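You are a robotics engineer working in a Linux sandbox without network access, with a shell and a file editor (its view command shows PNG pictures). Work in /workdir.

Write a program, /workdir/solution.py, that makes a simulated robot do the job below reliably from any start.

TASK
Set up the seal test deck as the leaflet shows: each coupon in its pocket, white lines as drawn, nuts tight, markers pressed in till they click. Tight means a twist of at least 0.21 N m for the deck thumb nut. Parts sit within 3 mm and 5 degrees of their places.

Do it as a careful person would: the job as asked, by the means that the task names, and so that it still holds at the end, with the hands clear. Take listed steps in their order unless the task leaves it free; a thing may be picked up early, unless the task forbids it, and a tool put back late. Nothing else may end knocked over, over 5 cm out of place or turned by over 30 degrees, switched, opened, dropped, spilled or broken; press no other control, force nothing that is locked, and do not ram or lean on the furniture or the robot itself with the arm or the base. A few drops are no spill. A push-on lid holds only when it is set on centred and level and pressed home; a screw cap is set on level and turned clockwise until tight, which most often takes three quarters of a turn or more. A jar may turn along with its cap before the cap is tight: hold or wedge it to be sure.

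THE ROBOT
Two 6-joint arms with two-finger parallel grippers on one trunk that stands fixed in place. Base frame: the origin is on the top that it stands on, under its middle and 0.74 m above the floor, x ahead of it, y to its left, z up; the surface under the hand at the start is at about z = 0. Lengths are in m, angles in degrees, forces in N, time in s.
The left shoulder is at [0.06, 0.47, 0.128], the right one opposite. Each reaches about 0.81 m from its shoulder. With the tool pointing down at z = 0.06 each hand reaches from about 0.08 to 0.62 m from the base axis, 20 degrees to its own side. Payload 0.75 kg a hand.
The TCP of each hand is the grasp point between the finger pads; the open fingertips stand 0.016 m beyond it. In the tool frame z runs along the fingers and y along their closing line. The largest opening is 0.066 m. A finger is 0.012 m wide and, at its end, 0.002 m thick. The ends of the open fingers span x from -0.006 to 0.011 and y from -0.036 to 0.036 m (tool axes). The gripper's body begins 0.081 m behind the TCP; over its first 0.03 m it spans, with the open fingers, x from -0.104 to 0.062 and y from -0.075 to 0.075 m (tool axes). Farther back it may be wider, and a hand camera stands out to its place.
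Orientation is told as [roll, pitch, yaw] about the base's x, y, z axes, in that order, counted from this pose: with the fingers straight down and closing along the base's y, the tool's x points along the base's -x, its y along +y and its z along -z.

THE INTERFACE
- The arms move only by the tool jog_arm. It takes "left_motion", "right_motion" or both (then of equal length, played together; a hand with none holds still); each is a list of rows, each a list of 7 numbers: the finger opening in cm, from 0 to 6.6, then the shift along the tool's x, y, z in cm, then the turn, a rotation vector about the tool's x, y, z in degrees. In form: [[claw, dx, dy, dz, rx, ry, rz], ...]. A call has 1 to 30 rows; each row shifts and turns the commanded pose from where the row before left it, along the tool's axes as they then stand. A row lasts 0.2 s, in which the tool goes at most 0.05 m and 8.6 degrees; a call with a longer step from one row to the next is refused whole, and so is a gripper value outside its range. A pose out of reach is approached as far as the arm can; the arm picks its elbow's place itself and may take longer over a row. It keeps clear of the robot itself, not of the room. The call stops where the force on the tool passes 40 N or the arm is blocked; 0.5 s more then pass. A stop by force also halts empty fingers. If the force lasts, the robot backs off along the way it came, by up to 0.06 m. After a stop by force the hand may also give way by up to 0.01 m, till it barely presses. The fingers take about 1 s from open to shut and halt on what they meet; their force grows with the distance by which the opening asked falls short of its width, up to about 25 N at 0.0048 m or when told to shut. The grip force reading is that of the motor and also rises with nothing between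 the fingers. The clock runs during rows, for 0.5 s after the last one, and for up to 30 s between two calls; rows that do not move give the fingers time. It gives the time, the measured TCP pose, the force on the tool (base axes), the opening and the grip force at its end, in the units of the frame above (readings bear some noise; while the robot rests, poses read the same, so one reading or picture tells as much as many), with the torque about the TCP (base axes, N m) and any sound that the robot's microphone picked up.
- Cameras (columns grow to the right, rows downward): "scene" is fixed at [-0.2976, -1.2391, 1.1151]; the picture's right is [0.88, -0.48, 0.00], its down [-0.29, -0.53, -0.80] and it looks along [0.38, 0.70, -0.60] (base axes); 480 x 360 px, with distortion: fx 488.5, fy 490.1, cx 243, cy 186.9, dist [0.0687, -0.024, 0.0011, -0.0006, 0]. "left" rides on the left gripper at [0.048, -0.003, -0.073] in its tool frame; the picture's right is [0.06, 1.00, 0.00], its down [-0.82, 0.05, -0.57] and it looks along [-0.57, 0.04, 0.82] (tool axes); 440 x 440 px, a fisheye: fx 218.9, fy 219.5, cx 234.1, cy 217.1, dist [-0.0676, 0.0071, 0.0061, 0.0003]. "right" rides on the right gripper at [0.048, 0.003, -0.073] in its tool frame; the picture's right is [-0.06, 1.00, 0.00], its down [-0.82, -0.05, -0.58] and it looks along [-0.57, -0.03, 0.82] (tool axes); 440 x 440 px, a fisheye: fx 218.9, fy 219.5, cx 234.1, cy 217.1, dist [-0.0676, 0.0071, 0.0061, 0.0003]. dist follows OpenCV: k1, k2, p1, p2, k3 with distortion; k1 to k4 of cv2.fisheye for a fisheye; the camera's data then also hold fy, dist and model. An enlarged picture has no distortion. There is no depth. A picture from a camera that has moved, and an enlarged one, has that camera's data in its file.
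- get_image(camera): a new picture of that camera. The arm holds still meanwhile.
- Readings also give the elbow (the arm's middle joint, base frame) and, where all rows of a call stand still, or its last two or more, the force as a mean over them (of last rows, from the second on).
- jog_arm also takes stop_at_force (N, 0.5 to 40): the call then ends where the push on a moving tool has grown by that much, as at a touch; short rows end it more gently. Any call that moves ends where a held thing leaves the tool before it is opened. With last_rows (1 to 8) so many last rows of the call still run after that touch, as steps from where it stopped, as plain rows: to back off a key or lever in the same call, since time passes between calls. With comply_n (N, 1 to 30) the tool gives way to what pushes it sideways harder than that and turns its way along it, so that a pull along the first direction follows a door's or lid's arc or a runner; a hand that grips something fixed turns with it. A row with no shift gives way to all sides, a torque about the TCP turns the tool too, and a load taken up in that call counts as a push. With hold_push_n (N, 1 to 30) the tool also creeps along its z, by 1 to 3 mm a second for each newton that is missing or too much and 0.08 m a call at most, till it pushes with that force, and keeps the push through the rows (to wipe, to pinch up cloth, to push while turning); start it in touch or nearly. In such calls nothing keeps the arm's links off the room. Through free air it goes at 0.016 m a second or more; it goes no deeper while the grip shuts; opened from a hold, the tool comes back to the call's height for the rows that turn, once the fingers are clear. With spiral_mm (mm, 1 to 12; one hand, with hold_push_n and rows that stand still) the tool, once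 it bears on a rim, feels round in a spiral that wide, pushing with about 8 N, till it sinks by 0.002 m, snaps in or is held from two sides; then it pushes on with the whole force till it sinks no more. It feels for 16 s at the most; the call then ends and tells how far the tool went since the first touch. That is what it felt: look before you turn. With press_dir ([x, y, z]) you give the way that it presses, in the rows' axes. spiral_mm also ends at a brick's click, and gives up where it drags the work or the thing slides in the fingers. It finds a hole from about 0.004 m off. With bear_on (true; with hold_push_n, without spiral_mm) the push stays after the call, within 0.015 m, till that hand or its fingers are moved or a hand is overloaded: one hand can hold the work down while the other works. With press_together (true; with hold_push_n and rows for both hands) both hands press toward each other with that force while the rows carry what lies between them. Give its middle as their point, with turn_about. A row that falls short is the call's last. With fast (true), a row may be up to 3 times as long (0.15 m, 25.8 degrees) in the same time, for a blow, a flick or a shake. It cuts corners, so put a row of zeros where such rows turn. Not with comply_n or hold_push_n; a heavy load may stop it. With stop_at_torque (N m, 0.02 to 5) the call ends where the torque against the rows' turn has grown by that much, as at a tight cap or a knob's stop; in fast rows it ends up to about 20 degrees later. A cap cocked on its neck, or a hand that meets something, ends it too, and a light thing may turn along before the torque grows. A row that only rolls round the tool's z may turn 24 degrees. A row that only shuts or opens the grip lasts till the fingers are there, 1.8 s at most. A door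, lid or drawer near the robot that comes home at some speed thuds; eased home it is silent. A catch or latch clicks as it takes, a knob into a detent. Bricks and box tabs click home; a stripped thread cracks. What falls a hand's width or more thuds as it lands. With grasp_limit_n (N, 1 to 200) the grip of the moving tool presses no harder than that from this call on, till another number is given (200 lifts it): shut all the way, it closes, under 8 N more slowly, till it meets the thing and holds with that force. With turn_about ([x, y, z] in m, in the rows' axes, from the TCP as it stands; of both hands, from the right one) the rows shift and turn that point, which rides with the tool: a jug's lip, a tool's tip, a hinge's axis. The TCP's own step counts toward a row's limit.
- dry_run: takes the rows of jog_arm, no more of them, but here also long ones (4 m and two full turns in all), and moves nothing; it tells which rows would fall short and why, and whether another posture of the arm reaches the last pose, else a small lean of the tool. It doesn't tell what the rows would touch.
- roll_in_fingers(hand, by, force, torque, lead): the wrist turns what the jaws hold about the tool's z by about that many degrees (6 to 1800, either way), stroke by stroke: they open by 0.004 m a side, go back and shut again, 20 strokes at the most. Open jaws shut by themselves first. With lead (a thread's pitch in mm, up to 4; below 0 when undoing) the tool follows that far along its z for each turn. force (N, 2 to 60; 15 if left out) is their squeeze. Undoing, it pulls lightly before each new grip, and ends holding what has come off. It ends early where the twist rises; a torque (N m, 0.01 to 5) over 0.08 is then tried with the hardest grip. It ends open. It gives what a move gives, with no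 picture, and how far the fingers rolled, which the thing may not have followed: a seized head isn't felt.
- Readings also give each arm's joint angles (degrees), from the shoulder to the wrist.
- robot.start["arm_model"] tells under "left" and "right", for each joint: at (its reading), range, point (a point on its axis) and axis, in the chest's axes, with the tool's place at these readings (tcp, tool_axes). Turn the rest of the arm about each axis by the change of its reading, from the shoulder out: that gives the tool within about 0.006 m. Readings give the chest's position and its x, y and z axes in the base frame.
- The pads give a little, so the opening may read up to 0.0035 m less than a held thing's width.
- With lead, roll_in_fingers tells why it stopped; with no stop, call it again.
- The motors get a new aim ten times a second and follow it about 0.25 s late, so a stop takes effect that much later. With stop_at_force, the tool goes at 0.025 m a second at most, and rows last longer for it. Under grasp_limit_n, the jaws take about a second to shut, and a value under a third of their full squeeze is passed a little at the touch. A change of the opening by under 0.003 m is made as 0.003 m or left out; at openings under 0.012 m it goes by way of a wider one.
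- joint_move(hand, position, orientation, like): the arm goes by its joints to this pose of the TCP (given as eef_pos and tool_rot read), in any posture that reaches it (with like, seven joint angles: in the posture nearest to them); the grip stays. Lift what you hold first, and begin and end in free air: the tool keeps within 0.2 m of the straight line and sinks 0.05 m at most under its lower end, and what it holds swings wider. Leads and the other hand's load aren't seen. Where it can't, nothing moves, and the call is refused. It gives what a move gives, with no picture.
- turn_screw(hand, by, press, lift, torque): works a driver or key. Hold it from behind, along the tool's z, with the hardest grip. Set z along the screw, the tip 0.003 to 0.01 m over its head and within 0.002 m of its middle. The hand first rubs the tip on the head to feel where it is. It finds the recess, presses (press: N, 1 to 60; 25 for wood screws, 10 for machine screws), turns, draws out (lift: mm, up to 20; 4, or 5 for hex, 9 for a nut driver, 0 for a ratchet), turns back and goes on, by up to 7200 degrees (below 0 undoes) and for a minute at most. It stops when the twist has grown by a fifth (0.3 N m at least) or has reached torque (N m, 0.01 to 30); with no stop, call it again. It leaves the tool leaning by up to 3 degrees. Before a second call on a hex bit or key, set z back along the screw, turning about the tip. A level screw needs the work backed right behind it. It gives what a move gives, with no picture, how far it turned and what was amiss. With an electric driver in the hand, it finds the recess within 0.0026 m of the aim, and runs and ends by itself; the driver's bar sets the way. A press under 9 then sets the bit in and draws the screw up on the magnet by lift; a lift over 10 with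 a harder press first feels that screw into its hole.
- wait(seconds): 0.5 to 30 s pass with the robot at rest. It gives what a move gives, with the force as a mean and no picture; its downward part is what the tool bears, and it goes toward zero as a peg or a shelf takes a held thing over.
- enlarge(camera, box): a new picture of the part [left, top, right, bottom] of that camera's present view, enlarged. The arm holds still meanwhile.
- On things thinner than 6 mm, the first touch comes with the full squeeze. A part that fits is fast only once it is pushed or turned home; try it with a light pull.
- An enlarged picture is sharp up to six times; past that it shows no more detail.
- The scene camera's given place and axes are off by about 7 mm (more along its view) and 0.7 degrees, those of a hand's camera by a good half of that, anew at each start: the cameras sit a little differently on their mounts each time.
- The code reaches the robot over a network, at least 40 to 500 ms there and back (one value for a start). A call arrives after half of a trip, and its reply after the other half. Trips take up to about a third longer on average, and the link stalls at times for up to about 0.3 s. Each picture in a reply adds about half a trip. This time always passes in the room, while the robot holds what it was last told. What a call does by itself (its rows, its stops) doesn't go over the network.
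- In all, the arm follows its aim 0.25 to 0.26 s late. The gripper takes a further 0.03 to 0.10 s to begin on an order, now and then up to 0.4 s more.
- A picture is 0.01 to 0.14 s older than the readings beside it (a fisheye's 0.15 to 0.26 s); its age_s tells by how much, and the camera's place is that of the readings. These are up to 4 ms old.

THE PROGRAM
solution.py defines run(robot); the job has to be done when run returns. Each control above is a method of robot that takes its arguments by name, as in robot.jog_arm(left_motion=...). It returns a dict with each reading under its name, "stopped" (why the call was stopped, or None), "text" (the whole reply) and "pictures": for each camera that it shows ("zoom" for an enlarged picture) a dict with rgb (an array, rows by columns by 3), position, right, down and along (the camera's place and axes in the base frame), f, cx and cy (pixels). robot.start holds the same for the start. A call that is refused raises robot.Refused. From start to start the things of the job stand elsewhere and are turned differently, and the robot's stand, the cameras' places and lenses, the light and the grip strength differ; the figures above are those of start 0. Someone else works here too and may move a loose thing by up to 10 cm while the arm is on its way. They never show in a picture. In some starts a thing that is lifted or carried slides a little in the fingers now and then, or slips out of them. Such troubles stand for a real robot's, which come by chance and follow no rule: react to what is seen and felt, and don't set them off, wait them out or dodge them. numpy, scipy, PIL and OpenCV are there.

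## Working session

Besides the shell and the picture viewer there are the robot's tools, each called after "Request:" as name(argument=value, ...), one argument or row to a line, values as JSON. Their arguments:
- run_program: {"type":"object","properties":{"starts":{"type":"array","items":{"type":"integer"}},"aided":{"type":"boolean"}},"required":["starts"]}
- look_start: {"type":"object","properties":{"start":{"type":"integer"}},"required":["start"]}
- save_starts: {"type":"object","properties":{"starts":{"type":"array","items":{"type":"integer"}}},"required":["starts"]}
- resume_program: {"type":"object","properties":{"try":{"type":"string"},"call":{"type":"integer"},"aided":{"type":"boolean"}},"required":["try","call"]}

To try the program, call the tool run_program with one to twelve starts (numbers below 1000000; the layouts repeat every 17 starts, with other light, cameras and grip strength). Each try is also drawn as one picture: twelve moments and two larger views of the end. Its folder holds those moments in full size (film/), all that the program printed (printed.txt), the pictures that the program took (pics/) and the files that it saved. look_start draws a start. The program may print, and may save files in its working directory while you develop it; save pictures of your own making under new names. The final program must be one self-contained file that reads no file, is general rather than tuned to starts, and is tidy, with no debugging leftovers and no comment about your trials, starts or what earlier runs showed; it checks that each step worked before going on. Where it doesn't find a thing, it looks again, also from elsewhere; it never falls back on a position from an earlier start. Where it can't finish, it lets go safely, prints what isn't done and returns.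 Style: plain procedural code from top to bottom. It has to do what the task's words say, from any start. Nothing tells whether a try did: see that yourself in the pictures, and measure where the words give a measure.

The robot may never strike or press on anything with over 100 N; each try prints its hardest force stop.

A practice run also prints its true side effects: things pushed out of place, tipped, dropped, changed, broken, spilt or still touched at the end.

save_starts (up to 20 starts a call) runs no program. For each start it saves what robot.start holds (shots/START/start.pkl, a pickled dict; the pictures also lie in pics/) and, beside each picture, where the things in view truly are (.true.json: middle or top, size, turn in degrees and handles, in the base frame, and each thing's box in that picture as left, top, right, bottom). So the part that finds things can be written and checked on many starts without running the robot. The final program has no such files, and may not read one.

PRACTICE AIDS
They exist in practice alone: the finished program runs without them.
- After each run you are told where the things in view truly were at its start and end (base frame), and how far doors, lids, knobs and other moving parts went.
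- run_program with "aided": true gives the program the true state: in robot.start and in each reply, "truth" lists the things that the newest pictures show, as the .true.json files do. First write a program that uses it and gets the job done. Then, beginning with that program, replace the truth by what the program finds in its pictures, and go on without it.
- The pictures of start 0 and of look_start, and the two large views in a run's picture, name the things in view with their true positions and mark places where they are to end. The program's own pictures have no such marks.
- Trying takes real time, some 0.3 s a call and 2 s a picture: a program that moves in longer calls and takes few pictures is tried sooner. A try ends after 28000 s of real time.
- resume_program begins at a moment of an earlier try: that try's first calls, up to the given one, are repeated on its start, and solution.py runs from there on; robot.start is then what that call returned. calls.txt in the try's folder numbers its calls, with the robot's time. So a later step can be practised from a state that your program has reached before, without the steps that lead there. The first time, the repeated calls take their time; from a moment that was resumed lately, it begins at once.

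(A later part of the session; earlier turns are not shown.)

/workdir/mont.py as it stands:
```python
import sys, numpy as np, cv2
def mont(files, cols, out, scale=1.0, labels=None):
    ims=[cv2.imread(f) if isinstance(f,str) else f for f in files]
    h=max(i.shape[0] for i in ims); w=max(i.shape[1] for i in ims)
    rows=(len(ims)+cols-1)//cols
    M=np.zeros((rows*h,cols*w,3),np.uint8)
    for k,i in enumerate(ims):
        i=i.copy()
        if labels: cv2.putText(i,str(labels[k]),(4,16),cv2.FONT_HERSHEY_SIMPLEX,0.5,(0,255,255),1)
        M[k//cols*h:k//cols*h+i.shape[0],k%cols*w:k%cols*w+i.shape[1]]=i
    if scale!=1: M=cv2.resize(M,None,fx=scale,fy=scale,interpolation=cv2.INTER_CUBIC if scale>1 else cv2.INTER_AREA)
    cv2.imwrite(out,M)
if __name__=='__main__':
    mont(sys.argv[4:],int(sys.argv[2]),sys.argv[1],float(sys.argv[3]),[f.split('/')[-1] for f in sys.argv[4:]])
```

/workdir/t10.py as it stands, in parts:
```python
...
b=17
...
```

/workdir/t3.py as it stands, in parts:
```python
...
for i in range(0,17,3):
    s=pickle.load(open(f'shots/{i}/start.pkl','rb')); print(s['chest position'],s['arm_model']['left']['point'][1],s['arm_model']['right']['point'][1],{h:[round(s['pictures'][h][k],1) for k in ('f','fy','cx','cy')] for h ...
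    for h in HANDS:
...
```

```bash
cd /workdir && cat src/vis0.py src/exp0.py src/run1.py && cat mdl.py dev.py
```

```text
from a_geom import *
# ---------------------------------------------------------------- shapes

def prism(outline, z0, z1):
    return np.array([(x, y, z) for x, y in outline for z in (z0, z1)], float)

def box(hx, hy, z0, z1, x=0, y=0):
    return prism([(x + a * hx, y + b * hy) for a in (-1, 1) for b in (-1, 1)], z0, z1)

def extrude(profile, half):
    return np.array([(x, y, z) for x, z in profile for y in (-half, half)], float)

def lathe(profile, x=0, y=0, n=28):
    a = np.arange(n) * 2 * np.pi / n
    return np.vstack([np.c_[x + r * np.cos(a), y + r * np.sin(a), np.full(n, z)] for r, z in profile])

def arc(r, z, a0, a1, n=9):
    return [(r * np.cos(a), z + r * np.sin(a)) for a in np.radians(np.linspace(a0, a1, n))]

def rounded(hx, hy, r, n=5):
    return [(np.sign(np.cos(q + 0.8)) * (hx - r) + r * np.cos(a), np.sign(np.sin(q + 0.8)) * (hy - r) + r * np.sin(a))
            for q in np.arange(4) * np.pi / 2 for a in q + np.linspace(0, np.pi / 2, n)]

def strokes(a, b, n1, n2, sharp, spacing):
    n = max(1, int(round(np.linalg.norm(b - a) / spacing)))
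    s = (np.arange(n)[:, None] + 0.5) / n
    return np.c_[(a + s * (b - a)) * MM, np.tile(np.r_[unit(b - a), n1, n2, sharp, np.linalg.norm(b - a) / n / spacing], (n, 1))]

def shape(solids, drawings=(), spacing=2.0):
    """A part made of convex solids (corner lists) and closed lines drawn on it (corners, normal), in mm."""
    rows, planes, hulls = [], [], []
    for corners in solids:
        hull = ConvexHull(corners)
        planes.append(np.unique(np.round(hull.equations, 6), axis=0) * [1, 1, 1, MM])
        hulls.append(corners[hull.vertices] * MM)
        for i, j in zip(*np.nonzero(hull.neighbors > np.arange(len(hull.neighbors))[:, None])):
            n1, n2 = hull.equations[i, :3], hull.equations[hull.neighbors[i, j], :3]
            if n1 @ n2 < 0.99999:
                a, b = corners[np.delete(hull.simplices[i], j)]
                rows.append(strokes(a, b, n1, n2, n1 @ n2 < 0.88, spacing))
    for corners, normal in drawings:
        corners = np.array(corners, float)
        rows += [strokes(a, b, unit(normal), unit(normal), True, spacing) for a, b in zip(corners, np.roll(corners, 1, 0))]
    return dict(edges=np.vstack(rows), planes=planes, hulls=hulls)

def rect(hx, hy, z, x=0, y=0):
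    return [(x - hx, y - hy, z), (x + hx, y - hy, z), (x + hx, y + hy, z), (x - hx, y + hy, z)]

# ---------------------------------------------------------------- pictures

def picture(p):
    pic = dict(rgb=p["rgb"], f=np.array([p["f"], p.get("fy", p["f"])]), c=np.array([p["cx"], p["cy"]]),
               k=p["dist"] if p.get("model") == "fisheye" else None,
               T=pose(Rotation.from_matrix(np.c_[p["right"], p["down"], p["along"]]).as_matrix(), p["position"]))
    img = cv2.GaussianBlur(np.log(pic["rgb"].astype(np.float32) + 20), (0, 0), 0.8)
    pic["gx"], pic["gy"] = (cv2.Sobel(img, cv2.CV_32F, a, 1 - a, scale=1 / 8) for a in (1, 0))
    pic["free"] = np.ones(img.shape[:2], np.uint8)
    if pic["k"] is not None:
        lit = cv2.morphologyEx((pic["rgb"].max(2) > 12).astype(np.uint8), cv2.MORPH_OPEN, np.ones((3, 3)))
        pic["free"][:] = 0
        cv2.circle(pic["free"], tuple(int(x) for x in pic["c"]), 218, 1, -1)
    pic["noise"] = float(np.percentile(np.linalg.norm(pic["gx"], axis=2)[pic["free"] > 0], 35))
    return pic

def lens(pic, X):
    """Pixels of points given in the camera's frame."""
    if pic["k"] is None:
        return X[..., :2] / np.maximum(X[..., 2:], 1e-4) * pic["f"] + pic["c"]
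    r = np.maximum(np.linalg.norm(X[..., :2], axis=-1, keepdims=True), 1e-9)
    t = np.minimum(np.arctan2(r, X[..., 2:]), 1.5)
    return X[..., :2] / r * t * np.polyval(np.r_[pic["k"][::-1], 1], t * t) * pic["f"] + pic["c"]

def project(pic, points):
    return lens(pic, apply(inv(pic["T"]), points))

def rays(pic, uv):
    """Directions in the base frame of the given pixels."""
    m = (np.asarray(uv, float) - pic["c"]) / pic["f"]
    if pic["k"] is not None:
        r = np.maximum(np.linalg.norm(m, axis=-1, keepdims=True), 1e-9)
        t = np.linspace(0, 1.5, 400)
        m = m / r * np.tan(np.interp(r, t * np.polyval(np.r_[pic["k"][::-1], 1], t * t), t))
    return unit(np.concatenate([m, np.ones_like(m[..., :1])], -1)) @ pic["T"][:3, :3].T

def on_plane(pic, uv, z):
    d = rays(pic, uv)
    return pic["T"][:3, 3] + d * (z - pic["T"][2, 3]) / np.minimum(d[..., 2:], -1e-3)

def sample(img, uv):
    flat = uv.reshape(len(uv), -1, 2).astype(np.float32)
    return cv2.remap(img, flat[..., 0], flat[..., 1], cv2.INTER_LINEAR).reshape(uv.shape[:-1] + img.shape[2:])

def hidden(points, eye, planes, slack=0.0003):
    """Which points lie behind or inside any of the convex solids, seen from eye."""
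    out = np.zeros(len(points), bool)
    for eq in planes:
        a, b = points @ eq[:, :3].T + eq[:, 3] + slack, eq[:, :3] @ eye + eq[:, 3] + slack
        t = a / np.where(np.abs(a - b) < 1e-12, 1e-12, a - b)
        out |= np.where(a > b, t, 0).max(1).clip(0) < np.where(a <= b, t, 1).min(1).clip(None, 1)
    return out

def visible_edges(model, T, pic, cover=()):
    """The model's edge samples that show in the picture; cover lists (model, pose) of what may hide them."""
    E = model["edges"]
    eye = apply(inv(T), pic["T"][:3, 3])
    look = unit(eye - E[:, :3])
    f1, f2 = (look * E[:, 6:9]).sum(1) > 0, (look * E[:, 9:12]).sum(1) > 0
    E = E[np.where(E[:, 12] > 0, f1 | f2, f1 != f2)]
    uv = project(pic, apply(T, E[:, :3]))
    E = E[(sample(pic["free"], uv) > 0) & (np.abs(uv - 219.5).max(1) < 216)] if len(E) else E
    if len(E):
        E = E[~hidden(E[:, :3], eye, model["planes"])]
    if "mouths" in model and len(E):
        E = E[model["mouths"](E[:, :3], eye)]
    for other, To in cover:
        if len(E):
            E = E[~hidden(apply(inv(To) @ T, E[:, :3]), apply(inv(To), pic["T"][:3, 3]), other["planes"], -0.001)]
    return E

def edge_peaks(pic, uv, normal, reach):
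    """Offsets and strengths of the picture's edges along each normal."""
    s = np.arange(-reach, reach + 1.0)
    tangent = normal[:, ::-1] * [-1, 1]
    line = uv[:, None] + s[None, :, None] * normal[:, None]
    gx, gy = (sum(sample(pic[g], line + k * tangent[:, None]) for k in (-1.5, 0, 1.5)) / 3 for g in ("gx", "gy"))
    nx, ny = normal[:, None, None, 0], normal[:, None, None, 1]
    across, along = np.linalg.norm(gx * nx + gy * ny, axis=2), np.linalg.norm(gy * nx - gx * ny, axis=2)
    a, b, c = across[:, :-2], across[:, 1:-1], across[:, 2:]
    peak = (b > a) & (b >= c) & (sample(pic["free"], line)[:, 1:-1] > 0)
    offset = s[1:-1] + np.where(peak, 0.5 * (a - c) / np.minimum(a - 2 * b + c, -1e-9), 0)
    strength = np.where(peak, b - 1.5 * along[:, 1:-1] - 1.5 * pic["noise"], 0).clip(0)
    best = np.argsort(-strength, 1)[:, :5]
    strength = np.take_along_axis(strength, best, 1)
    return np.take_along_axis(offset, best, 1), strength / (strength + 0.02)

def fit(model, T, pics, widths=(6, 3, 1.5, 0.8), prior=None, cover=()):
    """Pose of a model by its edges. prior is (pose, information matrix). Gives pose, score and information."""
    anchor, belief = prior if prior is not None else (T, np.diag([1e2] * 3 + [1.0] * 3))
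    score, H = 0.0, belief
    for width in widths:
        views = []
        for pic in pics:
            E = visible_edges(model, T, pic, cover)
            if len(E) > 5:
                P = apply(T, E[:, :3])
                uv = project(pic, P)
                D = np.stack([project(pic, P + 1e-5 * e) - uv for e in np.eye(3)], 2) / 1e-5
                tangent = np.einsum("nij,nj->ni", D, E[:, 3:6] @ T[:3, :3].T)
                weight = E[:, 13] * np.linalg.norm(tangent, axis=1) / np.linalg.norm(D, axis=(1, 2)) * 1.41
                normal = unit(tangent)[:, ::-1] * [1, -1]
                g = np.einsum("ni,nij->nj", normal, D)
                views.append((pic, E[:, :3], uv, normal, weight, np.c_[g, np.cross(P - T[:3, 3], g)])
                             + edge_peaks(pic, uv, normal, int(2.5 * width + 3)))
        if not views:
            return T, 0.0, belief
        for _ in range(4):
            H, b, found, total = belief.copy(), belief @ gap(T, anchor), 0.0, 0.0
            for pic, P, uv, normal, weight, J, offset, strength in views:
                miss = offset - ((project(pic, apply(T, P)) - uv) * normal).sum(1)[:, None]
                like = strength * np.exp(-0.5 * (miss / width) ** 2)
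                share = like ** 2 / ((like ** 2).sum(1, keepdims=True) + 0.03) * weight[:, None] / (4 * width ** 2)
                H += J.T @ (J * share.sum(1)[:, None])
                b += J.T @ (share * miss).sum(1)
                found, total = found + like.max(1) @ weight, total + weight.sum()
            T, score = nudged(T, np.linalg.solve(H, b)), found / (total + 5)
    return T, score, H
import numpy as np, pickle, time
from scipy.spatial.transform import Rotation as Rot
R0=np.diag([-1.,1,-1])
def rpy(r): return Rot.from_euler('xyz',r,degrees=True).as_matrix()@R0
def T_(R,p):
    T=np.eye(4);T[:3,:3]=R;T[:3,3]=p;return T
def read(r,h): return T_(rpy(r[h+'_tool_rot']),r[h+'_eef_pos'])
def rows_to(A,B,claw,step=0.03,ang=7):
    d=np.linalg.norm(B[:3,3]-A[:3,3]); rv=Rot.from_matrix(A[:3,:3].T@B[:3,:3]).as_rotvec()
    n=int(max(1,np.ceil(d/step),np.ceil(np.degrees(np.linalg.norm(rv))/ang)))
    rows=[];R=A[:3,:3];dp=(B[:3,3]-A[:3,3])/n
    for i in range(n):
        rows.append([claw]+list(100*R.T@dp)+list(np.degrees(rv)/n)); R=R@Rot.from_rotvec(rv/n).as_matrix()
    return [[float(x) for x in r] for r in rows]
def err(A,B): return np.round(1000*(B[:3,3]-A[:3,3]),1),np.round(np.degrees(Rot.from_matrix(B[:3,:3]@A[:3,:3].T).as_rotvec()),2)
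S={}
LOG=[];LOG2=[]
def go(robot,h,B,claw=6.6,**k):
    rows=rows_to(S[h],B,claw)
    t=time.time()
    for i in range(0,len(rows),30):
        r=robot.jog_arm(**{h+'_motion':rows[i:i+30]},**k)
    S[h]=B if "out of reach" not in r["text"] and not r["stopped"] else read(r,h); S["r"]=r
    LOG2.append(dict(hand=h,cmd=B,r={k:v for k,v in r.items() if k!="truth"}))
    return r
def shot(robot,h,box=None,tag=''):
    t=time.time()
    r=robot.get_image(camera=h) if box is None else robot.enlarge(camera=h,box=box)
    p=list(r['pictures'].values())[0]
    LOG.append(dict(tag=tag,hand=h,pic=p,r={k:v for k,v in S['r'].items() if k!='pictures'}))

    return p
def begin(robot):
    S['r']=robot.start
    for h in ('left','right'): S[h]=read(robot.start,h)
def end(robot):
    pickle.dump(dict(log=LOG,moves=LOG2,start=robot.start),open('log.pkl','wb'))
def truth(robot,name): return [t for t in robot.start['truth'] if t['name']==name]
CAMP=np.array([0.048,0,-0.073])
def view(robot,h,P,d,yaw,pitch,half=None,tag='',back=0.0,raw=False):
    R=Rot.from_euler('z',yaw,degrees=True).as_matrix()@rpy([0,pitch,0])
    a=np.radians(35-back); u=np.array([-np.sin(a),0,np.cos(a)])
    p=np.array(P)-R@(CAMP+u*d)
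    go(robot,h,T_(R,p))
    pic=shot(robot,h,tag=tag+'_raw')
    if half:
        v=np.array(P)-pic['position']; c=np.array([v@pic['right'],v@pic['down'],v@pic['along']])
        th=np.arctan2(np.hypot(c[0],c[1]),c[2]); uv=c[:2]/np.hypot(c[0],c[1])*th*pic['f']+[pic['cx'],pic['cy']]
        w=half/d*pic['f']
        shot(robot,h,[float(uv[0]-w),float(uv[1]-w),float(uv[0]+w),float(uv[1]+w)],tag)
def up(robot,h,z=0.16):
    B=S[h].copy(); B[2,3]=max(B[2,3],z); go(robot,h,B)
def ok(h,T):
    q=ik(h,T)
    return q is not None and 35<q[2]<135 and 15<q[4]<120 and abs(q[5])<160 and abs(q[3])<100 and q[1]<65
def run(robot):
    begin(robot)
    D=np.array(truth(robot,'deck plate')[0]['centre'])
    rng=np.random.default_rng(1)
    park=dict(left=pose(tool_axes(-30),[0.33,0.40,0.2]),right=pose(tool_axes(30),[0.33,-0.40,0.2]))
    for h in HANDS: go(robot,h,park[h])
    for h in HANDS:
        s=1 if h=='left' else -1
        P=[]
        while len(P)<22:
            yaw=-s*rng.uniform(-100,150); lean=rng.uniform(-30,30)
            R=tool_axes(yaw,lean); a=np.radians(25); u=np.array([-np.sin(a),0,np.cos(a)])
            p=np.array([D[0]-0.02,D[1]+s*rng.uniform(0,0.12),0.018])-R@(CAMP+u*rng.uniform(0.16,0.3))
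            T=pose(R,p)
            body=apply(T,[[x,y,z] for x in (-.104,.07) for y in (-.075,.075) for z in (-.081,-0.2)])
            if ok(h,T) and p[2]>0.085 and body[:,2].min()>0.1 and (body[:,0]-0.5-0.5*body[:,2]).max()<0 and p[0]>0.2: P.append((yaw,T))
        P.sort(key=lambda x:-s*x[0])
        last=-s*30
        for k,(yaw,T) in enumerate(P):
            if abs(yaw-last)>100: go(robot,h,pose(tool_axes((yaw+last)/2),[0.33,s*0.2,0.2]))
            go(robot,h,T); shot(robot,h,tag='deck'); last=yaw
            if k%2==0: shot(robot,h,[140,70,330,260],tag='deckz')
        go(robot,h,pose(tool_axes((last-s*30)/2),[0.33,s*0.3,0.2]))
        go(robot,h,park[h])
        shot(robot,h,tag='fing'); shot(robot,h,[130,110,340,320],tag='fingz')
    if abs(D[0]-0.38)<0.001:
        go(robot,'right',pose(tool_axes(90,50),[0.27,-0.10,0.17]))
        for yaw,claw in ((0,6.6),(-45,6.6),(-90,6.6),(-90,3.4),(-135,6.6),(90-40,6.6),(90,6.6),(90,0)):
            if yaw==50: go(robot,'left',pose(tool_axes(-40),[0.27,0.12,0.12]))
            go(robot,'left',pose(tool_axes(yaw),[0.27,0.12,0.12]),claw); S['r']=robot.wait(seconds=1)
            shot(robot,'right',tag='grip'); shot(robot,'right',[150,150,320,320],tag='gripz')
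    end(robot)
from dev import *
import vis0 as M
from vis0 import *
def deck(top=18,px=34,py=58,ph=23.4,ch=1.2,dep=7,sy=142,hx=54,hy=142,hr=4.5,hc=1.0,lx=-69,lw=6.25,ll=54,cr=8,ex=78,ey=165,sh=41,sr=4,ec=0.3):
    dr=[(rect(lw,ll,top+0.3,lx),EZ)]
    for x in (-px,px):
        for y in np.array([-1.5,-.5,.5,1.5])*py:
            dr+=[(rect(ph+ch,ph+ch,top,x,y),EZ),(rect(ph,ph,top-ch,x,y),EZ),(rect(ph,ph,top-dep,x,y),EZ)]
    for s in (1,-1): dr+=[(lathe([(hr+hc,top)],s*hx,s*hy,16),EZ),(lathe([(hr,top-hc)],s*hx,s*hy,16),EZ)]
    m=shape([prism(rounded(ex,ey,cr),0,top-ec)]+[lathe([(sr,top),(sr,sh-1),(sr-1,sh)],0,s*sy,16) for s in (1,-1)],dr,3.0)
    m['planes']=m['planes'][1:]
    def mouths(P,eye):
        Q=(P+(eye-P)*((top*MM-P[:,2])/(eye[2]-P[:,2]))[:,None])/MM
        inp=(np.abs(np.abs(Q[:,0])-px)<ph+ch)&(np.abs(Q[:,1]%py-py/2)<ph+ch)&(np.abs(Q[:,1])<2*py)
        return (P[:,2]>(top-0.5)*MM)|(P[:,2]<0.001)|inp|(np.abs(P[:,1])>0.125)
    m['mouths']=mouths
    return m
def darkmask(pic):
    g=cv2.GaussianBlur(pic['rgb'].max(2),(0,0),1.5)
    d=cv2.morphologyEx((g<48).astype(np.uint8),cv2.MORPH_OPEN,np.ones((7,7)))
    pic['free'][cv2.dilate(d,np.ones((7,7)))>0]=0
    return pic
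import sys,pickle,time,json
sys.path.insert(0,'/workdir/src')
import numpy as np, cv2
from mont import mont
np.set_printoptions(precision=4,suppress=True,linewidth=200)
def overlay(M,pic,items,scale=2,flip=True,cover=()):
    im=cv2.resize(pic['rgb'][:,:,::-1].copy(),None,fx=scale,fy=scale,interpolation=cv2.INTER_CUBIC)
    g=255/max(np.percentile(im,99),60); im=np.clip(im*min(g,2.5),0,255).astype(np.uint8)
    for k,(m,T) in enumerate(items):
        E=M.visible_edges(m,T,pic,cover)
        if len(E)==0: continue
        for u in M.project(pic,M.apply(T,E[:,:3])):
            u=(u+0.5)*scale-0.5
            cv2.circle(im,(int(round(u[0]*16)),int(round(u[1]*16))),16,[(255,255,0),(0,255,0),(255,0,255),(0,255,255)][k%4],-1,cv2.LINE_AA,4)
    return cv2.rotate(im,cv2.ROTATE_180) if flip else im
def tune(M,build,par,views,steps=(1.0,0.5,0.25),widths=(1.5,1.0),rounds=2):
    """views: list of [pics, T]; coordinate search over par"""
    def ev(p,keep=False):
        m=build(**p); tot=0
        for v in views:
            T,s,H=M.fit(m,v[1],v[0],widths); tot+=s
            if keep: v[1]=T
        return tot/len(views)
    best=ev(par,True); best=ev(par,True)
    for st in steps:
        for _ in range(rounds):
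            ch=False
            for k in par:
                for sg in (1,-1):
                    moved=False
                    while True:
                        q=dict(par); q[k]=par[k]+sg*st
                        try: s=ev(q)
                        except Exception: break
                        if s>best+2e-4: par,best,moved,ch=q,s,True,True; ev(par,True); best=ev(par)
                        else: break
                    if moved: break
            if not ch: break
    print(round(best,3),{k:round(v,2) for k,v in par.items()})
    return par
def multi(M,m,T0,pics,widths=(12,8,5,3,1.5,0.8),span=3,w=(1e4,400)):
    best=None
    for a in (-span,0,span):
        for b in (-span,0,span):
            C=pics[0]['T']; D=C@M.pose(M.rot(M.EX,a)@M.rot(M.EY,b))@M.inv(C)
            r=M.fit(m,D@T0,pics,widths,prior=(D@T0,np.diag([w[0]]*3+[w[1]]*3)))
            if best is None or r[1]>best[1]: best=r
    return best
```

```bash
cd /workdir && cat t5.py t7.py t9.py build.py mont.py showlog.py
```

```text
from mdl import *
from kin0 import *
from scipy.optimize import least_squares
out=pickle.load(open('cal.pkl','rb'))
def mount(h):
    s=1 if h=='left' else -1
    al=unit([-0.5736,0.0344*s,0.8184]); r=unit(np.array([0.06*s,0.9982,0])); r=unit(r-al*(r@al))
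    return pose(np.c_[r,np.cross(al,r),al],[0.048,-0.003*s,-0.0732])
def frames(h,q):
    R=rot(EZ,q[0]); ax=[EZ,R[:,1]]; pt=[SH[h],SH[h]]
    R=R@rot(EY,q[1]); e=SH[h]+R@rot(EY,CROOK)@EZ*UPPER; ax.append(R[:,1]); pt.append(e)
    R=R@rot(EY,q[2]-90); w=e+R[:,0]*FORE; ax.append(R[:,0]); pt.append(w)
    R=R@rot(EX,q[3]); ax.append(R[:,1]); pt.append(w)
    R=R@rot(EY,q[4]); ax.append(R[:,0]); pt.append(w)
    R=R@rot(EX,q[5])
    coms=[(1,(SH[h]+e)/2,0.8),(2,(e+w)/2,0.7),(5,w+R[:,0]*0.09+R[:,2]*0.01,0.7)]
    tau=np.array([sum(m*9.8*ax[j]@np.cross(c-pt[j],-EZ) for k,c,m in coms if k>=j) for j in range(6)])
    return np.array(ax),np.array(pt),tau
def model(h,T,q,tau,sg,p,kind):
    dq=np.zeros(6); 
    if 'o' in kind: dq+=p[0:6]
    if 'g' in kind: dq+=p[6:12]*tau
    if 'b' in kind: dq+=p[24:30]*sg
    T2=fk(h,q+dq)@inv(fk(h,q))@T
    if 'm' in kind: T2=T2@pose(expm(np.radians(p[15:18])),p[12:15]*1e-3)
    if 'w' in kind: T2=nudged(T2,np.r_[p[18:21]*1e-3,np.radians(p[21:24])])
    return T2
if __name__=='__main__':
  for st,(T0,R) in out.items():
    for h in HANDS:
        D=[r for r in R if r['hand']==h and r['s']>0.33]
        Mt=mount(h); last=None
        for r in D:
            r['Tr']=r['C']@inv(Mt); r['q']=ik(h,r['Tr']); r['Tt']=r['Ct']@inv(Mt); r['tau']=frames(h,r['q'])[2]
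            r['sg']=np.zeros(6) if last is None else np.sign(r['q']-last); last=r['q']
        for kind in ('om','ogm','ogmw','ogmwb'):
            def res(p):
                return np.r_[np.concatenate([gap(model(h,r['Tr'],r['q'],r['tau'],r['sg'],p,kind),r['Tt'])*[1e3,1e3,1e3,200,200,200] for r in D]),p*0.1]
            s=least_squares(res,np.zeros(30),loss='soft_l1')
            e=res(s.x)[:-30].reshape(-1,6)*[1,1,1,.286,.286,.286]
            print(st,h,len(D),kind,'rms',np.round(np.sqrt((e**2).mean(0)),2))
            if kind in('ogm',): print('     o',np.round(s.x[:6],2),'g',np.round(s.x[6:12],2),'m',np.round(s.x[12:18],1))
            if kind=='ogmwb': print('     b',np.round(s.x[24:],2),'w',np.round(s.x[18:24],1))
from t5 import *
sets=[]
L=pickle.load(open('runs/005_start0/log.pkl','rb'))['log']
S0=[(picture(L[i]['pic']),w) for i,w in ((84,66),(85,66),(86,45),(87,45),(89,30),(91,10),(88,30))]
kin={(0,'left'):[-3.3,1.9,3.7],(0,'right'):[-6,-2.6,1.6],(8,'left'):[-7.5,1.4,6.9],(8,'right'):[.2,-2.5,4.5],(10,'left'):[-2.9,-4.1,4.1],(10,'right'):[-2.4,-.2,4.3]}
for st in (0,8,10):
    L=pickle.load(open(f'runs/006_start{st}/log.pkl','rb'))['log']
    for h in HANDS:
        P=[(picture(l['pic']),66) for l in L if l['tag'].startswith('fing') and l['hand']==h]
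        if st==0 and h=='left': P+=S0
        sets.append((h,P,kin[st,h]))
for st in (1,2,3,4,5,6,7,9,11,12,13,14,15,16):
    s=pickle.load(open(f'shots/{st}/start.pkl','rb'))
    for h in HANDS: sets.append((h,[(picture(s['pictures'][h]),66)],None))
def poly(g,w):
    x0,x1,t,a0,yi,a1,yo,zt=g; P=[];Q=[]
    for s in (1,-1):
        c=np.array([(a0,yi,-34),(x0,0,zt),(x1,0,zt),(x1,t,zt),(a1,yo,-34)]); c[:,1]=s*(c[:,1]+w/2)
        for a,b,u in ((c[1],c[0],np.linspace(.04,.9,20)),(c[1],c[2],np.linspace(.15,.85,8)),(c[3],c[4],np.linspace(.04,.6,20))):
            P.append(a+u[:,None]*(b-a)); Q.append(np.tile(unit(b-a),(len(u),1)))
    return np.vstack(P)*MM,np.vstack(Q)
def cam(h,m): 
    T=mount(h); return pose(expm(np.radians(m[3:]))@T[:3,:3],T[:3,3]+m[:3]*MM)
g=np.array([-5,7,1.0,-26,7,20,27,16.]); ms=np.zeros((len(sets),6)); ms[:,:3]=[-1,0,2]
for it,reach in enumerate((22,22,12,8,5,4,3,3)):
    obs=[]
    for k,(h,P,_) in enumerate(sets):
        for pic,w in P:
            pic['T']=cam(h,ms[k]); X,t=poly(g,w); uv=project(pic,X); n=unit(project(pic,X+1e-4*t)-uv)[:,::-1]*[1,-1]
            off,stg=edge_peaks(pic,uv,n,int(reach*pic['f'][0]/219)+1)
            ok=(stg[:,0]>0.7)&(np.abs(uv-220).max(1)<212)
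            obs.append((k,h,pic,w,uv+n*off[:,:1],n,ok))
    def res(p):
        g=p[:8]; ms=p[8:].reshape(-1,6); r=[]
        for k,h,pic,w,tg,n,ok in obs:
            pic['T']=cam(h,ms[k]); r.append(((project(pic,poly(g,w)[0])-tg)*n).sum(1)*ok)
        return np.r_[np.concatenate(r),(ms/[3,3,3,.35,.35,.35]).ravel(),(g[7]-16)*100,(g[0]+6)*100]
    s=least_squares(res,np.r_[g,ms.ravel()],loss='cauchy',f_scale=max(reach/6,.5),max_nfev=6)
    g=s.x[:8]; ms=s.x[8:].reshape(-1,6); print(np.round(g,2),np.median(np.abs(s.fun[s.fun!=0])))
print(np.round(ms[:6],2),[k for _,_,k in sets[:6]]); print(ms.mean(0),ms.std(0))
from mdl import *
import inspect
L=pickle.load(open('runs/005_start0/log.pkl','rb'))['log']
def line(x0,z0,x1,z1,b): 
    n=unit([-(z1-z0),0,x1-x0]); return [([(x0,-b,z0),(x1,-b,z1),(x1,b,z1),(x0,b,z0)],n)]
b=17
def base(t,z0,bh): return box(bh,bh,z0,t)
def flat(t=7.5,z0=.5,bh=23): return shape([base(t,z0,bh),box(b,b,t,30)])
def ramp(t=7.5,z0=.5,bh=23,lo=20,l0=12.5,l1=16.5,h=40):
    z=lambda x: lo+(h-lo)*(x+b)/(2*b)+0.4
    return shape([base(t,z0,bh),extrude([(-b,t),(b,t),(b,h),(-b,lo)],b)],line(l0,z(l0),l1,z(l1),b))
def dome(t=7.5,z0=.5,bh=23,lo=20,r=17): return shape([base(t,z0,bh),box(b,b,t,lo),lathe(arc(r,36-r,4,89))])
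def cone(t=7.5,z0=.5,bh=23,lo=20,r=17,r1=3): return shape([base(t,z0,bh),box(b,b,t,lo),lathe([(r,lo),(r1,38)])])
def barrel(t=7.5,z0=.5,bh=23,l=2.25): return shape([base(t,z0,bh),extrude([(-b,t),(b,t)]+arc(b,37-b,0,180,15),b)],line(-l,37.3,l,37.3,b))
def step(t=7.5,z0=.5,bh=23,lo=24,l0=11.5,l1=16.25): return shape([base(t,z0,bh),box(b,b,t,lo),extrude([(0,lo),(b,lo),(b,38),(0,38)],b)],line(l0,38.3,l1,38.3,b))
def groove(t=7.5,z0=.5,bh=23,lo=22,lz=24,h=36): return shape([base(t,z0,bh)]+[extrude([(0,t),(s*b,t),(s*b,h),(0,lo)],b) for s in (1,-1)],line(-2.2,lz,2.2,lz,b))
def ridge(t=7.5,z0=.5,bh=23,lo=24,lz=38,h=38): return shape([base(t,z0,bh),extrude([(-b,t),(b,t),(b,lo),(0,h),(-b,lo)],b)],line(-2.2,lz,2.2,lz,b))
def nut(R=12,r=7.5,z=16,hr=4,R2=12): return shape([lathe([(r,0),(r,z)]),lathe([(R,z),(R,27)])],[(lathe([(hr,27)],n=16),EZ),(lathe([(hr,0)],n=16),-EZ)],1.5)
def marker(pr=4,pl=8,r=7,z1=36,z2=41,r2=4,B=9.5,pc=1.5): return shape([lathe([(pr-pc*.7,0),(pr,pc),(pr,pl)],n=20),lathe([(r,pl),(r,z1),(r2,z2)]),lathe(arc(B,58-B,-89,89,15))],(),1.5)
def bar(t=12,hx=24,hy=7,cr=5,hr=5,hp=142,top=54,w=15): return shape([prism(rounded(157,w,cr),0,t),box(hx,hy,t,top)],[(lathe([(hr,t)],s*hp,0,16),EZ) for s in (1,-1)],3)
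tr=json.load(open('shots/0/pics/000_scene.true.json'))['things']
ims=[]
for n in ('step','groove','dome','ridge','barrel','flat','ramp','cone','nut','marker','bar'):
    f=globals()[n]; par={k:v.default for k,v in inspect.signature(f).parameters.items()}; m=f(); views=[]
    for i,l in enumerate(L):
        if l['tag']!=n: continue
        pic=picture(l['pic']); best=None
        c=on_plane(pic,[220,220],0.02)
        t=min([t for t in tr if n in t['name']],key=lambda t:np.linalg.norm(t['centre']-c))
        for k in range(4 if n=='marker' else 1):
            R=rot(EZ,t['yaw']+90*k)@rot(EY,t['tilt'] if n in('nut','marker') else 0)
            T0=pose(R,np.array(t['centre'])-R[:,2]*t['size'][2]/2)
            pics=[pic]
            if n=='bar':
                pics=[picture(L[i-1]['pic']),pic]; pics[1]['T']=pics[0]['T']
            r=multi(M,m,T0,pics,(20,14,9,5,3,2,1.5) if n!='bar' else (10,6,4,2.5,1.5),span=1.5,w=(1e3,10) if n not in('bar',) else (1e4,1000))
            if best is None or r[1]>best[1]: best=r+(k,)
        if n in('nut','marker','bar'): print(n,i,round(best[1],2),best[3],np.round(best[0][:3,3]-T0[:3,3],4),best[0][:3,2],t['yaw'])
        views.append([pics,best[0]])
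    print(n,end=' '); par=tune(M,f,par,views,widths=(2,),steps=(2,1,.5,.25))
    if n in ('groove','ridge','nut','marker','bar'): ims+=[overlay(M,v[0][-1],[(f(**par),v[1])],1.0) for v in views]
mont(ims,6,'v/a.png',0.75)
import sys,re
out=[]
for f in sys.argv[2:]:
    t=open('/workdir/src/'+f+'.py').read()
    out.append(re.sub(r'^from (a_geom|vis0|kin0|exp0|[a-z]_\w+) import \*\n','',t,flags=re.M).strip('\n')+'\n')
open('/workdir/'+sys.argv[1],'w').write('\n\n'.join(out))
import sys, numpy as np, cv2
def mont(files, cols, out, scale=1.0, labels=None):
    ims=[cv2.imread(f) if isinstance(f,str) else f for f in files]
    h=max(i.shape[0] for i in ims); w=max(i.shape[1] for i in ims)
    rows=(len(ims)+cols-1)//cols
    M=np.zeros((rows*h,cols*w,3),np.uint8)
    for k,i in enumerate(ims):
        i=i.copy()
        if labels: cv2.putText(i,str(labels[k]),(4,16),cv2.FONT_HERSHEY_SIMPLEX,0.5,(0,255,255),1)
        M[k//cols*h:k//cols*h+i.shape[0],k%cols*w:k%cols*w+i.shape[1]]=i
    if scale!=1: M=cv2.resize(M,None,fx=scale,fy=scale,interpolation=cv2.INTER_CUBIC if scale>1 else cv2.INTER_AREA)
    cv2.imwrite(out,M)
if __name__=='__main__':
    mont(sys.argv[4:],int(sys.argv[2]),sys.argv[1],float(sys.argv[3]),[f.split('/')[-1] for f in sys.argv[4:]])
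import pickle,cv2,sys,re
from mont import mont
L=pickle.load(open(sys.argv[1]+'/log.pkl','rb'))['log']
I=[i for i,l in enumerate(L) if re.fullmatch(sys.argv[2],l['tag'])]
mont([cv2.rotate(L[i]['pic']['rgb'][:,:,::-1].copy(),cv2.ROTATE_180) for i in I],int(sys.argv[3]),sys.argv[5] if len(sys.argv)>5 else 'v/a.png',float(sys.argv[4]),[f"{i} {L[i]['tag']}" for i in I])
```

View /workdir/start0/pics/000_scene.png

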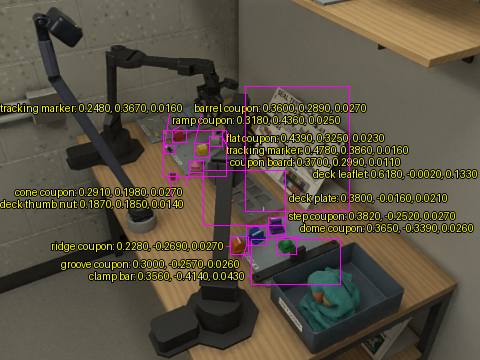

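```bash
cd /workdir && cat t10.py t11.py t12.py; python3 - <<'E'
import pickle,json
s=pickle.load(open('shots/3/start.pkl','rb'))
for k,v in s.items():
    if k=='pictures': 
        for c,p in v.items(): print(c,{a:(b if a!='rgb' else b.shape) for a,b in p.items()})
    elif k=='arm_model': pass
    else: print(k,repr(v)[:600])
for t in json.load(open('shots/3/pics/000_scene.true.json'))['things']: print(t)
E
```

```text
from mdl import *
import inspect
L=pickle.load(open('runs/005_start0/log.pkl','rb'))['log']
def line(x0,z0,x1,z1,b): 
    n=unit([-(z1-z0),0,x1-x0]); return [([(x0,-b,z0),(x1,-b,z1),(x1,b,z1),(x0,b,z0)],n)]
b=17
def base(t,z0,bh): return box(bh,bh,z0,t)
def flat(t=7.5,z0=.5,bh=23): return shape([base(t,z0,bh),box(b,b,t,30)])
def ramp(t=7.5,z0=.5,bh=23,lo=20,l0=12.5,l1=16.5,h=40):
    z=lambda x: lo+(h-lo)*(x+b)/(2*b)+0.4
    return shape([base(t,z0,bh),extrude([(-b,t),(b,t),(b,h),(-b,lo)],b)],line(l0,z(l0),l1,z(l1),b))
def dome(t=7.5,z0=.5,bh=23,lo=20,r=17): return shape([base(t,z0,bh),box(b,b,t,lo),lathe(arc(r,36-r,4,89))])
def cone(t=7.5,z0=.5,bh=23,lo=20,r=17,r1=3): return shape([base(t,z0,bh),box(b,b,t,lo),lathe([(r,lo),(r1,38)])])
def barrel(t=7.5,z0=.5,bh=23,l=2.25): return shape([base(t,z0,bh),extrude([(-b,t),(b,t)]+arc(b,37-b,0,180,15),b)],line(-l,37.3,l,37.3,b))
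def step(t=7.5,z0=.5,bh=23,lo=24,l0=11.5,l1=16.25): return shape([base(t,z0,bh),box(b,b,t,lo),extrude([(0,lo),(b,lo),(b,38),(0,38)],b)],line(l0,38.3,l1,38.3,b))
def groove(t=7.5,z0=.5,bh=23,lo=22,lz=24,h=36): return shape([base(t,z0,bh)]+[extrude([(0,t),(s*b,t),(s*b,h),(0,lo)],b) for s in (1,-1)],line(-2.2,lz,2.2,lz,b))
def ridge(t=7.5,z0=.5,bh=23,lo=24,lz=38,h=38): return shape([base(t,z0,bh),extrude([(-b,t),(b,t),(b,lo),(0,h),(-b,lo)],b)],line(-2.2,lz,2.2,lz,b))
def nut(r=8,z=16,hr=4.3,hc=5.2,R2=14.3): return shape([lathe([(r,0),(r,z)]),lathe([(14.1,z),(R2,27)])],[(lathe([(hr,26.2)],n=16),EZ),(lathe([(hr,.8)],n=16),-EZ),(lathe([(hc,27)],n=16),EZ),(lathe([(hc,0)],n=16),-EZ)],1.5)
def marker(pr=4,pl=8,r=7,z1=36,z2=41,r2=4,B=9.5,pc=1.5): return shape([lathe([(pr-pc*.7,0),(pr,pc),(pr,pl)],n=20),lathe([(r,pl),(r,z1),(r2,z2)]),lathe(arc(B,58-B,-89,89,15))],(),1.5)
def bar(t=12,hx=24,hy=7,cr=5,hr=5,hp=142,top=54,w=15): return shape([prism(rounded(157,w,cr),0,t),box(hx,hy,t,top)],[(lathe([(hr,t)],s*hp,0,16),EZ) for s in (1,-1)],3)
tr=json.load(open('shots/0/pics/000_scene.true.json'))['things']
ims=[]
for n in ('nut',):
    f=globals()[n]; par={k:v.default for k,v in inspect.signature(f).parameters.items()}; m=f(); views=[]
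    for i,l in enumerate(L):
        if l['tag']!=n: continue
        pic=picture(l['pic']); best=None
        c=on_plane(pic,[220,220],0.02)
        t=min([t for t in tr if n in t['name']],key=lambda t:np.linalg.norm(t['centre']-c))
        for k in range(4 if n=='marker' else 1):
            R=rot(EZ,t['yaw']+90*k)@rot(EY,t['tilt'] if n in('nut','marker') else 0)
            T0=pose(R,np.array(t['centre'])-R[:,2]*t['size'][2]/2)
            pics=[pic]
            if n=='bar':
                pics=[picture(L[i-1]['pic']),pic]; pics[1]['T']=pics[0]['T']
            r=multi(M,m,T0,pics,(20,14,9,5,3,2,1.5) if n!='bar' else (10,6,4,2.5,1.5),span=1.5,w=(1e3,10) if n not in('bar',) else (1e4,1000))
            if best is None or r[1]>best[1]: best=r+(k,)
        if n in('nut','marker','bar'): print(n,i,round(best[1],2),best[3],np.round(best[0][:3,3]-T0[:3,3],4),best[0][:3,2],t['yaw'])
        views.append([pics,best[0]])
    print(n,end=' '); par=tune(M,f,par,views,widths=(2,),steps=(2,1,.5,.25))
    if n in ('groove','ridge','nut','marker','bar'): ims+=[overlay(M,v[0][-1],[(f(**par),v[1])],1.0) for v in views]
mont(ims,6,'v/a.png',0.75)
from t5 import *
from exp0 import read
import glob
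rows=[]
for f in ['runs/006_start0','runs/006_start8','runs/006_start10']:
    Mv=pickle.load(open(f+'/log.pkl','rb'))['moves']
    for h in HANDS:
        last=None; A=[]
        for m in Mv:
            if m['hand']!=h: continue
            if 'out of reach' in m['r']['text']: print('short',f,h); break
            qc=ik(h,m['cmd']); qm=ik(h,read(m['r'],h))
            if last is not None:
                # direction at the end of a cartesian move
                d=gap(m['cmd'],last); dq=qc-ik(h,nudged(m['cmd'],d*0.1))
                A.append(np.r_[qc-qm,dq,frames(h,qc)[2]])
            last=m['cmd']
        A=np.array(A); print(f,h,len(A))
        for j in range(6):
            k=np.abs(A[:,6+j])>0.15; s=np.sign(A[k,6+j]); t=A[k,12+j]
            X=np.c_[s,np.ones_like(s),t*(j in(1,2)),s*np.abs(t)*(j in (1,2))]; c=np.linalg.lstsq(X,A[k,j],rcond=None)[0]
            print('   J',j,k.sum(),'d %.2f bias %.2f g %.3f dl %.3f'%tuple(c),'res %.2f'%np.std(A[k,j]-X@c),'tau %.1f'%t.mean(), 'mean lag+ %.2f lag- %.2f'%(A[k,j][s>0].mean(),A[k,j][s<0].mean()))
for i in range(17):
    s=pickle.load(open(f'shots/{i}/start.pkl','rb')); print(i,*[(s[h+'_eef_pos'],s[h+'_tool_rot'],np.round(joints(s,h)).astype(int).tolist()) for h in HANDS])
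from mdl import *
out=pickle.load(open('cal.pkl','rb')); views=[]; m=deck()
for st,(T0,R) in out.items():
    L=pickle.load(open(f'runs/006_start{st}/log.pkl','rb'))['log']
    for r in R:
        i=r['i']
        if L[i+1]['tag']=='deckz' and r['s']>0.4 and (i//3)%2==0:
            pics=[darkmask(picture(L[i]['pic'])),darkmask(picture(L[i+1]['pic']))]; pics[1]['T']=pics[0]['T']
            T,s,H=fit(m,r['T'],pics[1:],(3,1.5,1),prior=(r['T'],r['H']*0.05)); views.append([pics[1:],T])
print(len(views))
par=tune(M,deck,dict(top=18,px=34,py=58,ph=23.4,ch=1.2,dep=7,sy=142,hx=54,hy=142,hr=4.5,hc=1.0,lx=-69,lw=6.25,ll=54,cr=8,ex=78,ey=165,ec=0.3),views,widths=(1.0,),steps=(0.5,0.25),rounds=1)
stopped None
text 't: 0.0\nleft_eef_pos: [0.3479, 0.2312, 0.214]\nleft_tool_rot: [0.7, 1.0, -0.2]\nleft_wrist_force: [0.3, 0.7, 0.3]\nleft_moment: [0.01, 0.01, -0.01]\nleft_gripper_width: 0.066\nleft_gripper_force: 0.0\nleft_joint angles: [39.6, 3.6, 0.0, 88.3, 0.1, 89.3, 39.4]\nleft_elbow: [0.1199, 0.4202, 0.4239]\nright_eef_pos: [0.3492, -0.0392, 0.2118]\nright_tool_rot: [-1.0, 0.8, 0.5]\nright_wrist_force: [-0.4, 0.8, 0.3]\nright_moment: [-0.01, 0.03, -0.01]\nright_gripper_width: 0.066\nright_gripper_force: 0.0\nright_joint angles: [56.1, 39.6, 0.0, 32.8, 0.1, 108.8, 55.5]\nright_elbow: [0.1921, -0.2731, 0.3
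t 0.0
left_eef_pos [0.3479, 0.2312, 0.214]
left_tool_rot [0.7, 1.0, -0.2]
left_wrist_force [0.3, 0.7, 0.3]
left_moment [0.01, 0.01, -0.01]
left_gripper_width 0.066
left_gripper_force 0.0
left_joint angles [39.6, 3.6, 0.0, 88.3, 0.1, 89.3, 39.4]
left_elbow [0.1199, 0.4202, 0.4239]
right_eef_pos [0.3492, -0.0392, 0.2118]
right_tool_rot [-1.0, 0.8, 0.5]
right_wrist_force [-0.4, 0.8, 0.3]
right_moment [-0.01, 0.03, -0.01]
right_gripper_width 0.066
right_gripper_force 0.0
right_joint angles [56.1, 39.6, 0.0, 32.8, 0.1, 108.8, 55.5]
right_elbow [0.1921, -0.2731, 0.3211]
chest position [0.0, 0.0001, 0.1279]
chest axes [[1.0, 0.0, 0.0], [0.0, 1.0, 0.0], [0.0, 0.0, 1.0]]
scene {'position': array([-0.3237, -0.6502,  1.0919]), 'right': array([ 0.7075, -0.7067,  0.    ]), 'down': array([-0.5285, -0.5291, -0.664 ]), 'along': array([ 0.4692,  0.4698, -0.7478]), 'f': 488.5, 'cx': 243.0, 'cy': 186.9, 'fy': 490.1, 'dist': array([ 0.0687, -0.024 ,  0.0011, -0.0006,  0.    ]), 'model': 'radial', 'age_s': 0.035, 'rgb': (360, 480, 3)}
right {'position': array([ 0.3022, -0.0357,  0.2855]), 'right': array([ 0.051 ,  0.9986, -0.0189]), 'down': array([ 0.8246, -0.0315,  0.5648]), 'along': array([ 0.5634, -0.0443, -0.825 ]), 'f': 218.9, 'cx': 234.1, 'cy': 217.1, 'fy': 219.5, 'dist': array([-0.0676,  0.0071,  0.0061,  0.0003]), 'model': 'fisheye', 'age_s': 0.179, 'rgb': (440, 440, 3)}
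left {'position': array([0.3006, 0.2267, 0.2881]), 'right': array([-0.056 ,  0.9983,  0.012 ]), 'down': array([0.8262, 0.0396, 0.562 ]), 'along': array([ 0.5606,  0.0414, -0.827 ]), 'f': 218.9, 'cx': 234.1, 'cy': 217.1, 'fy': 219.5, 'dist': array([-0.0676,  0.0071,  0.0061,  0.0003]), 'model': 'fisheye', 'age_s': 0.23, 'rgb': (440, 440, 3)}
{'name': 'deck plate', 'centre': [0.368, -0.021, 0.021], 'size': [0.33, 0.156, 0.041], 'yaw': -89.0, 'tilt': 0, 'foot_top_z': [0.0, 0.041], 'box': [203, 150, 306, 243]}
{'name': 'ramp coupon', 'centre': [0.593, 0.308, 0.02], 'size': [0.046, 0.046, 0.04], 'yaw': -133.0, 'tilt': 0, 'foot_top_z': [0.0, 0.04], 'box': [231, 101, 245, 112]}
{'name': 'dome coupon', 'centre': [0.352, -0.345, 0.026], 'size': [0.046, 0.046, 0.036], 'yaw': -89.0, 'tilt': 0, 'foot_top_z': [0.008, 0.044], 'box': [333, 253, 359, 276]}
{'name': 'barrel coupon', 'centre': [0.36, 0.289, 0.027], 'size': [0.046, 0.046, 0.037], 'yaw': -90.0, 'tilt': 0, 'foot_top_z': [0.008, 0.045], 'box': [179, 130, 200, 149]}
{'name': 'step coupon', 'centre': [0.216, -0.26, 0.027], 'size': [0.046, 0.046, 0.038], 'yaw': -155.0, 'tilt': 0, 'foot_top_z': [0.008, 0.046], 'box': [275, 264, 297, 287]}
{'name': 'groove coupon', 'centre': [0.444, -0.322, 0.026], 'size': [0.046, 0.046, 0.036], 'yaw': 25.0, 'tilt': 0, 'foot_top_z': [0.008, 0.044], 'box': [351, 225, 371, 249]}
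{'name': 'flat coupon', 'centre': [0.248, 0.264, 0.023], 'size': [0.046, 0.046, 0.03], 'yaw': 82.0, 'tilt': 0, 'foot_top_z': [0.008, 0.038], 'box': [157, 151, 178, 171]}
{'name': 'ridge coupon', 'centre': [0.231, -0.36, 0.027], 'size': [0.046, 0.046, 0.038], 'yaw': -41.0, 'tilt': 0, 'foot_top_z': [0.008, 0.046], 'box': [320, 284, 332, 307]}
{'name': 'cone coupon', 'centre': [0.216, 0.363, 0.023], 'size': [0.046, 0.046, 0.038], 'yaw': 66.0, 'tilt': 9, 'foot_top_z': [0.0, 0.047], 'box': [131, 143, 149, 160]}
{'name': 'clamp bar', 'centre': [0.343, -0.42, 0.043], 'size': [0.314, 0.03, 0.054], 'yaw': 1.0, 'tilt': 0, 'foot_top_z': [0.016, 0.07], 'box': [326, 242, 409, 330]}
{'name': 'deck thumb nut', 'centre': [0.21, 0.137, 0.014], 'size': [0.029, 0.029, 0.027], 'yaw': 25.0, 'tilt': 0, 'foot_top_z': [0.0, 0.027], 'box': [179, 184, 189, 197]}
{'name': 'tracking marker', 'centre': [0.365, 0.184, 0.016], 'size': [0.019, 0.019, 0.058], 'yaw': 114.0, 'tilt': 87, 'foot_top_z': [0.003, 0.029], 'box': [206, 150, 220, 163]}
{'name': 'deck thumb nut', 'centre': [0.34, 0.431, 0.014], 'size': [0.029, 0.029, 0.027], 'yaw': 117.0, 'tilt': 0, 'foot_top_z': [0.0, 0.027], 'box': [152, 116, 161, 127]}
{'name': 'tracking marker', 'centre': [0.203, 0.188, 0.008], 'size': [0.019, 0.019, 0.058], 'yaw': -148.0, 'tilt': 87, 'foot_top_z': [-0.005, 0.021], 'box': [162, 179, 181, 188]}
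{'name': 'coupon board', 'centre': [0.37, 0.299, 0.011], 'size': [0.24, 0.26, 0.022], 'yaw': -90.0, 'tilt': 0, 'foot_top_z': [0.0, 0.022], 'box': [135, 104, 245, 181]}
{'name': 'deck leaflet', 'centre': [0.617, -0.05, 0.133], 'size': [0.42, 0.193, 0.265], 'yaw': -90.0, 'tilt': 0, 'foot_top_z': [0.0, 0.265], 'box': [258, 49, 414, 212]}
```

```bash
cd /workdir && python3 - <<'E'
import pickle,cv2
from mont import mont
ims=[];lb=[]
for s in (0,3,9,13):
    S=pickle.load(open(f'shots/{s}/start.pkl','rb'))
    for c in ('left','right'):
        ims.append(cv2.rotate(S['pictures'][c]['rgb'][:,:,::-1].copy(),cv2.ROTATE_180)); lb.append(f'{s} {c}')
mont(ims,4,'v/a.png',1,lb)
E
python3 showlog.py runs/005_start0 '(step|groove|dome|ridge|barrel|flat|ramp|cone|nut|marker|bar)' 8 0.5 v/b.png
```

```text
(no output)
```

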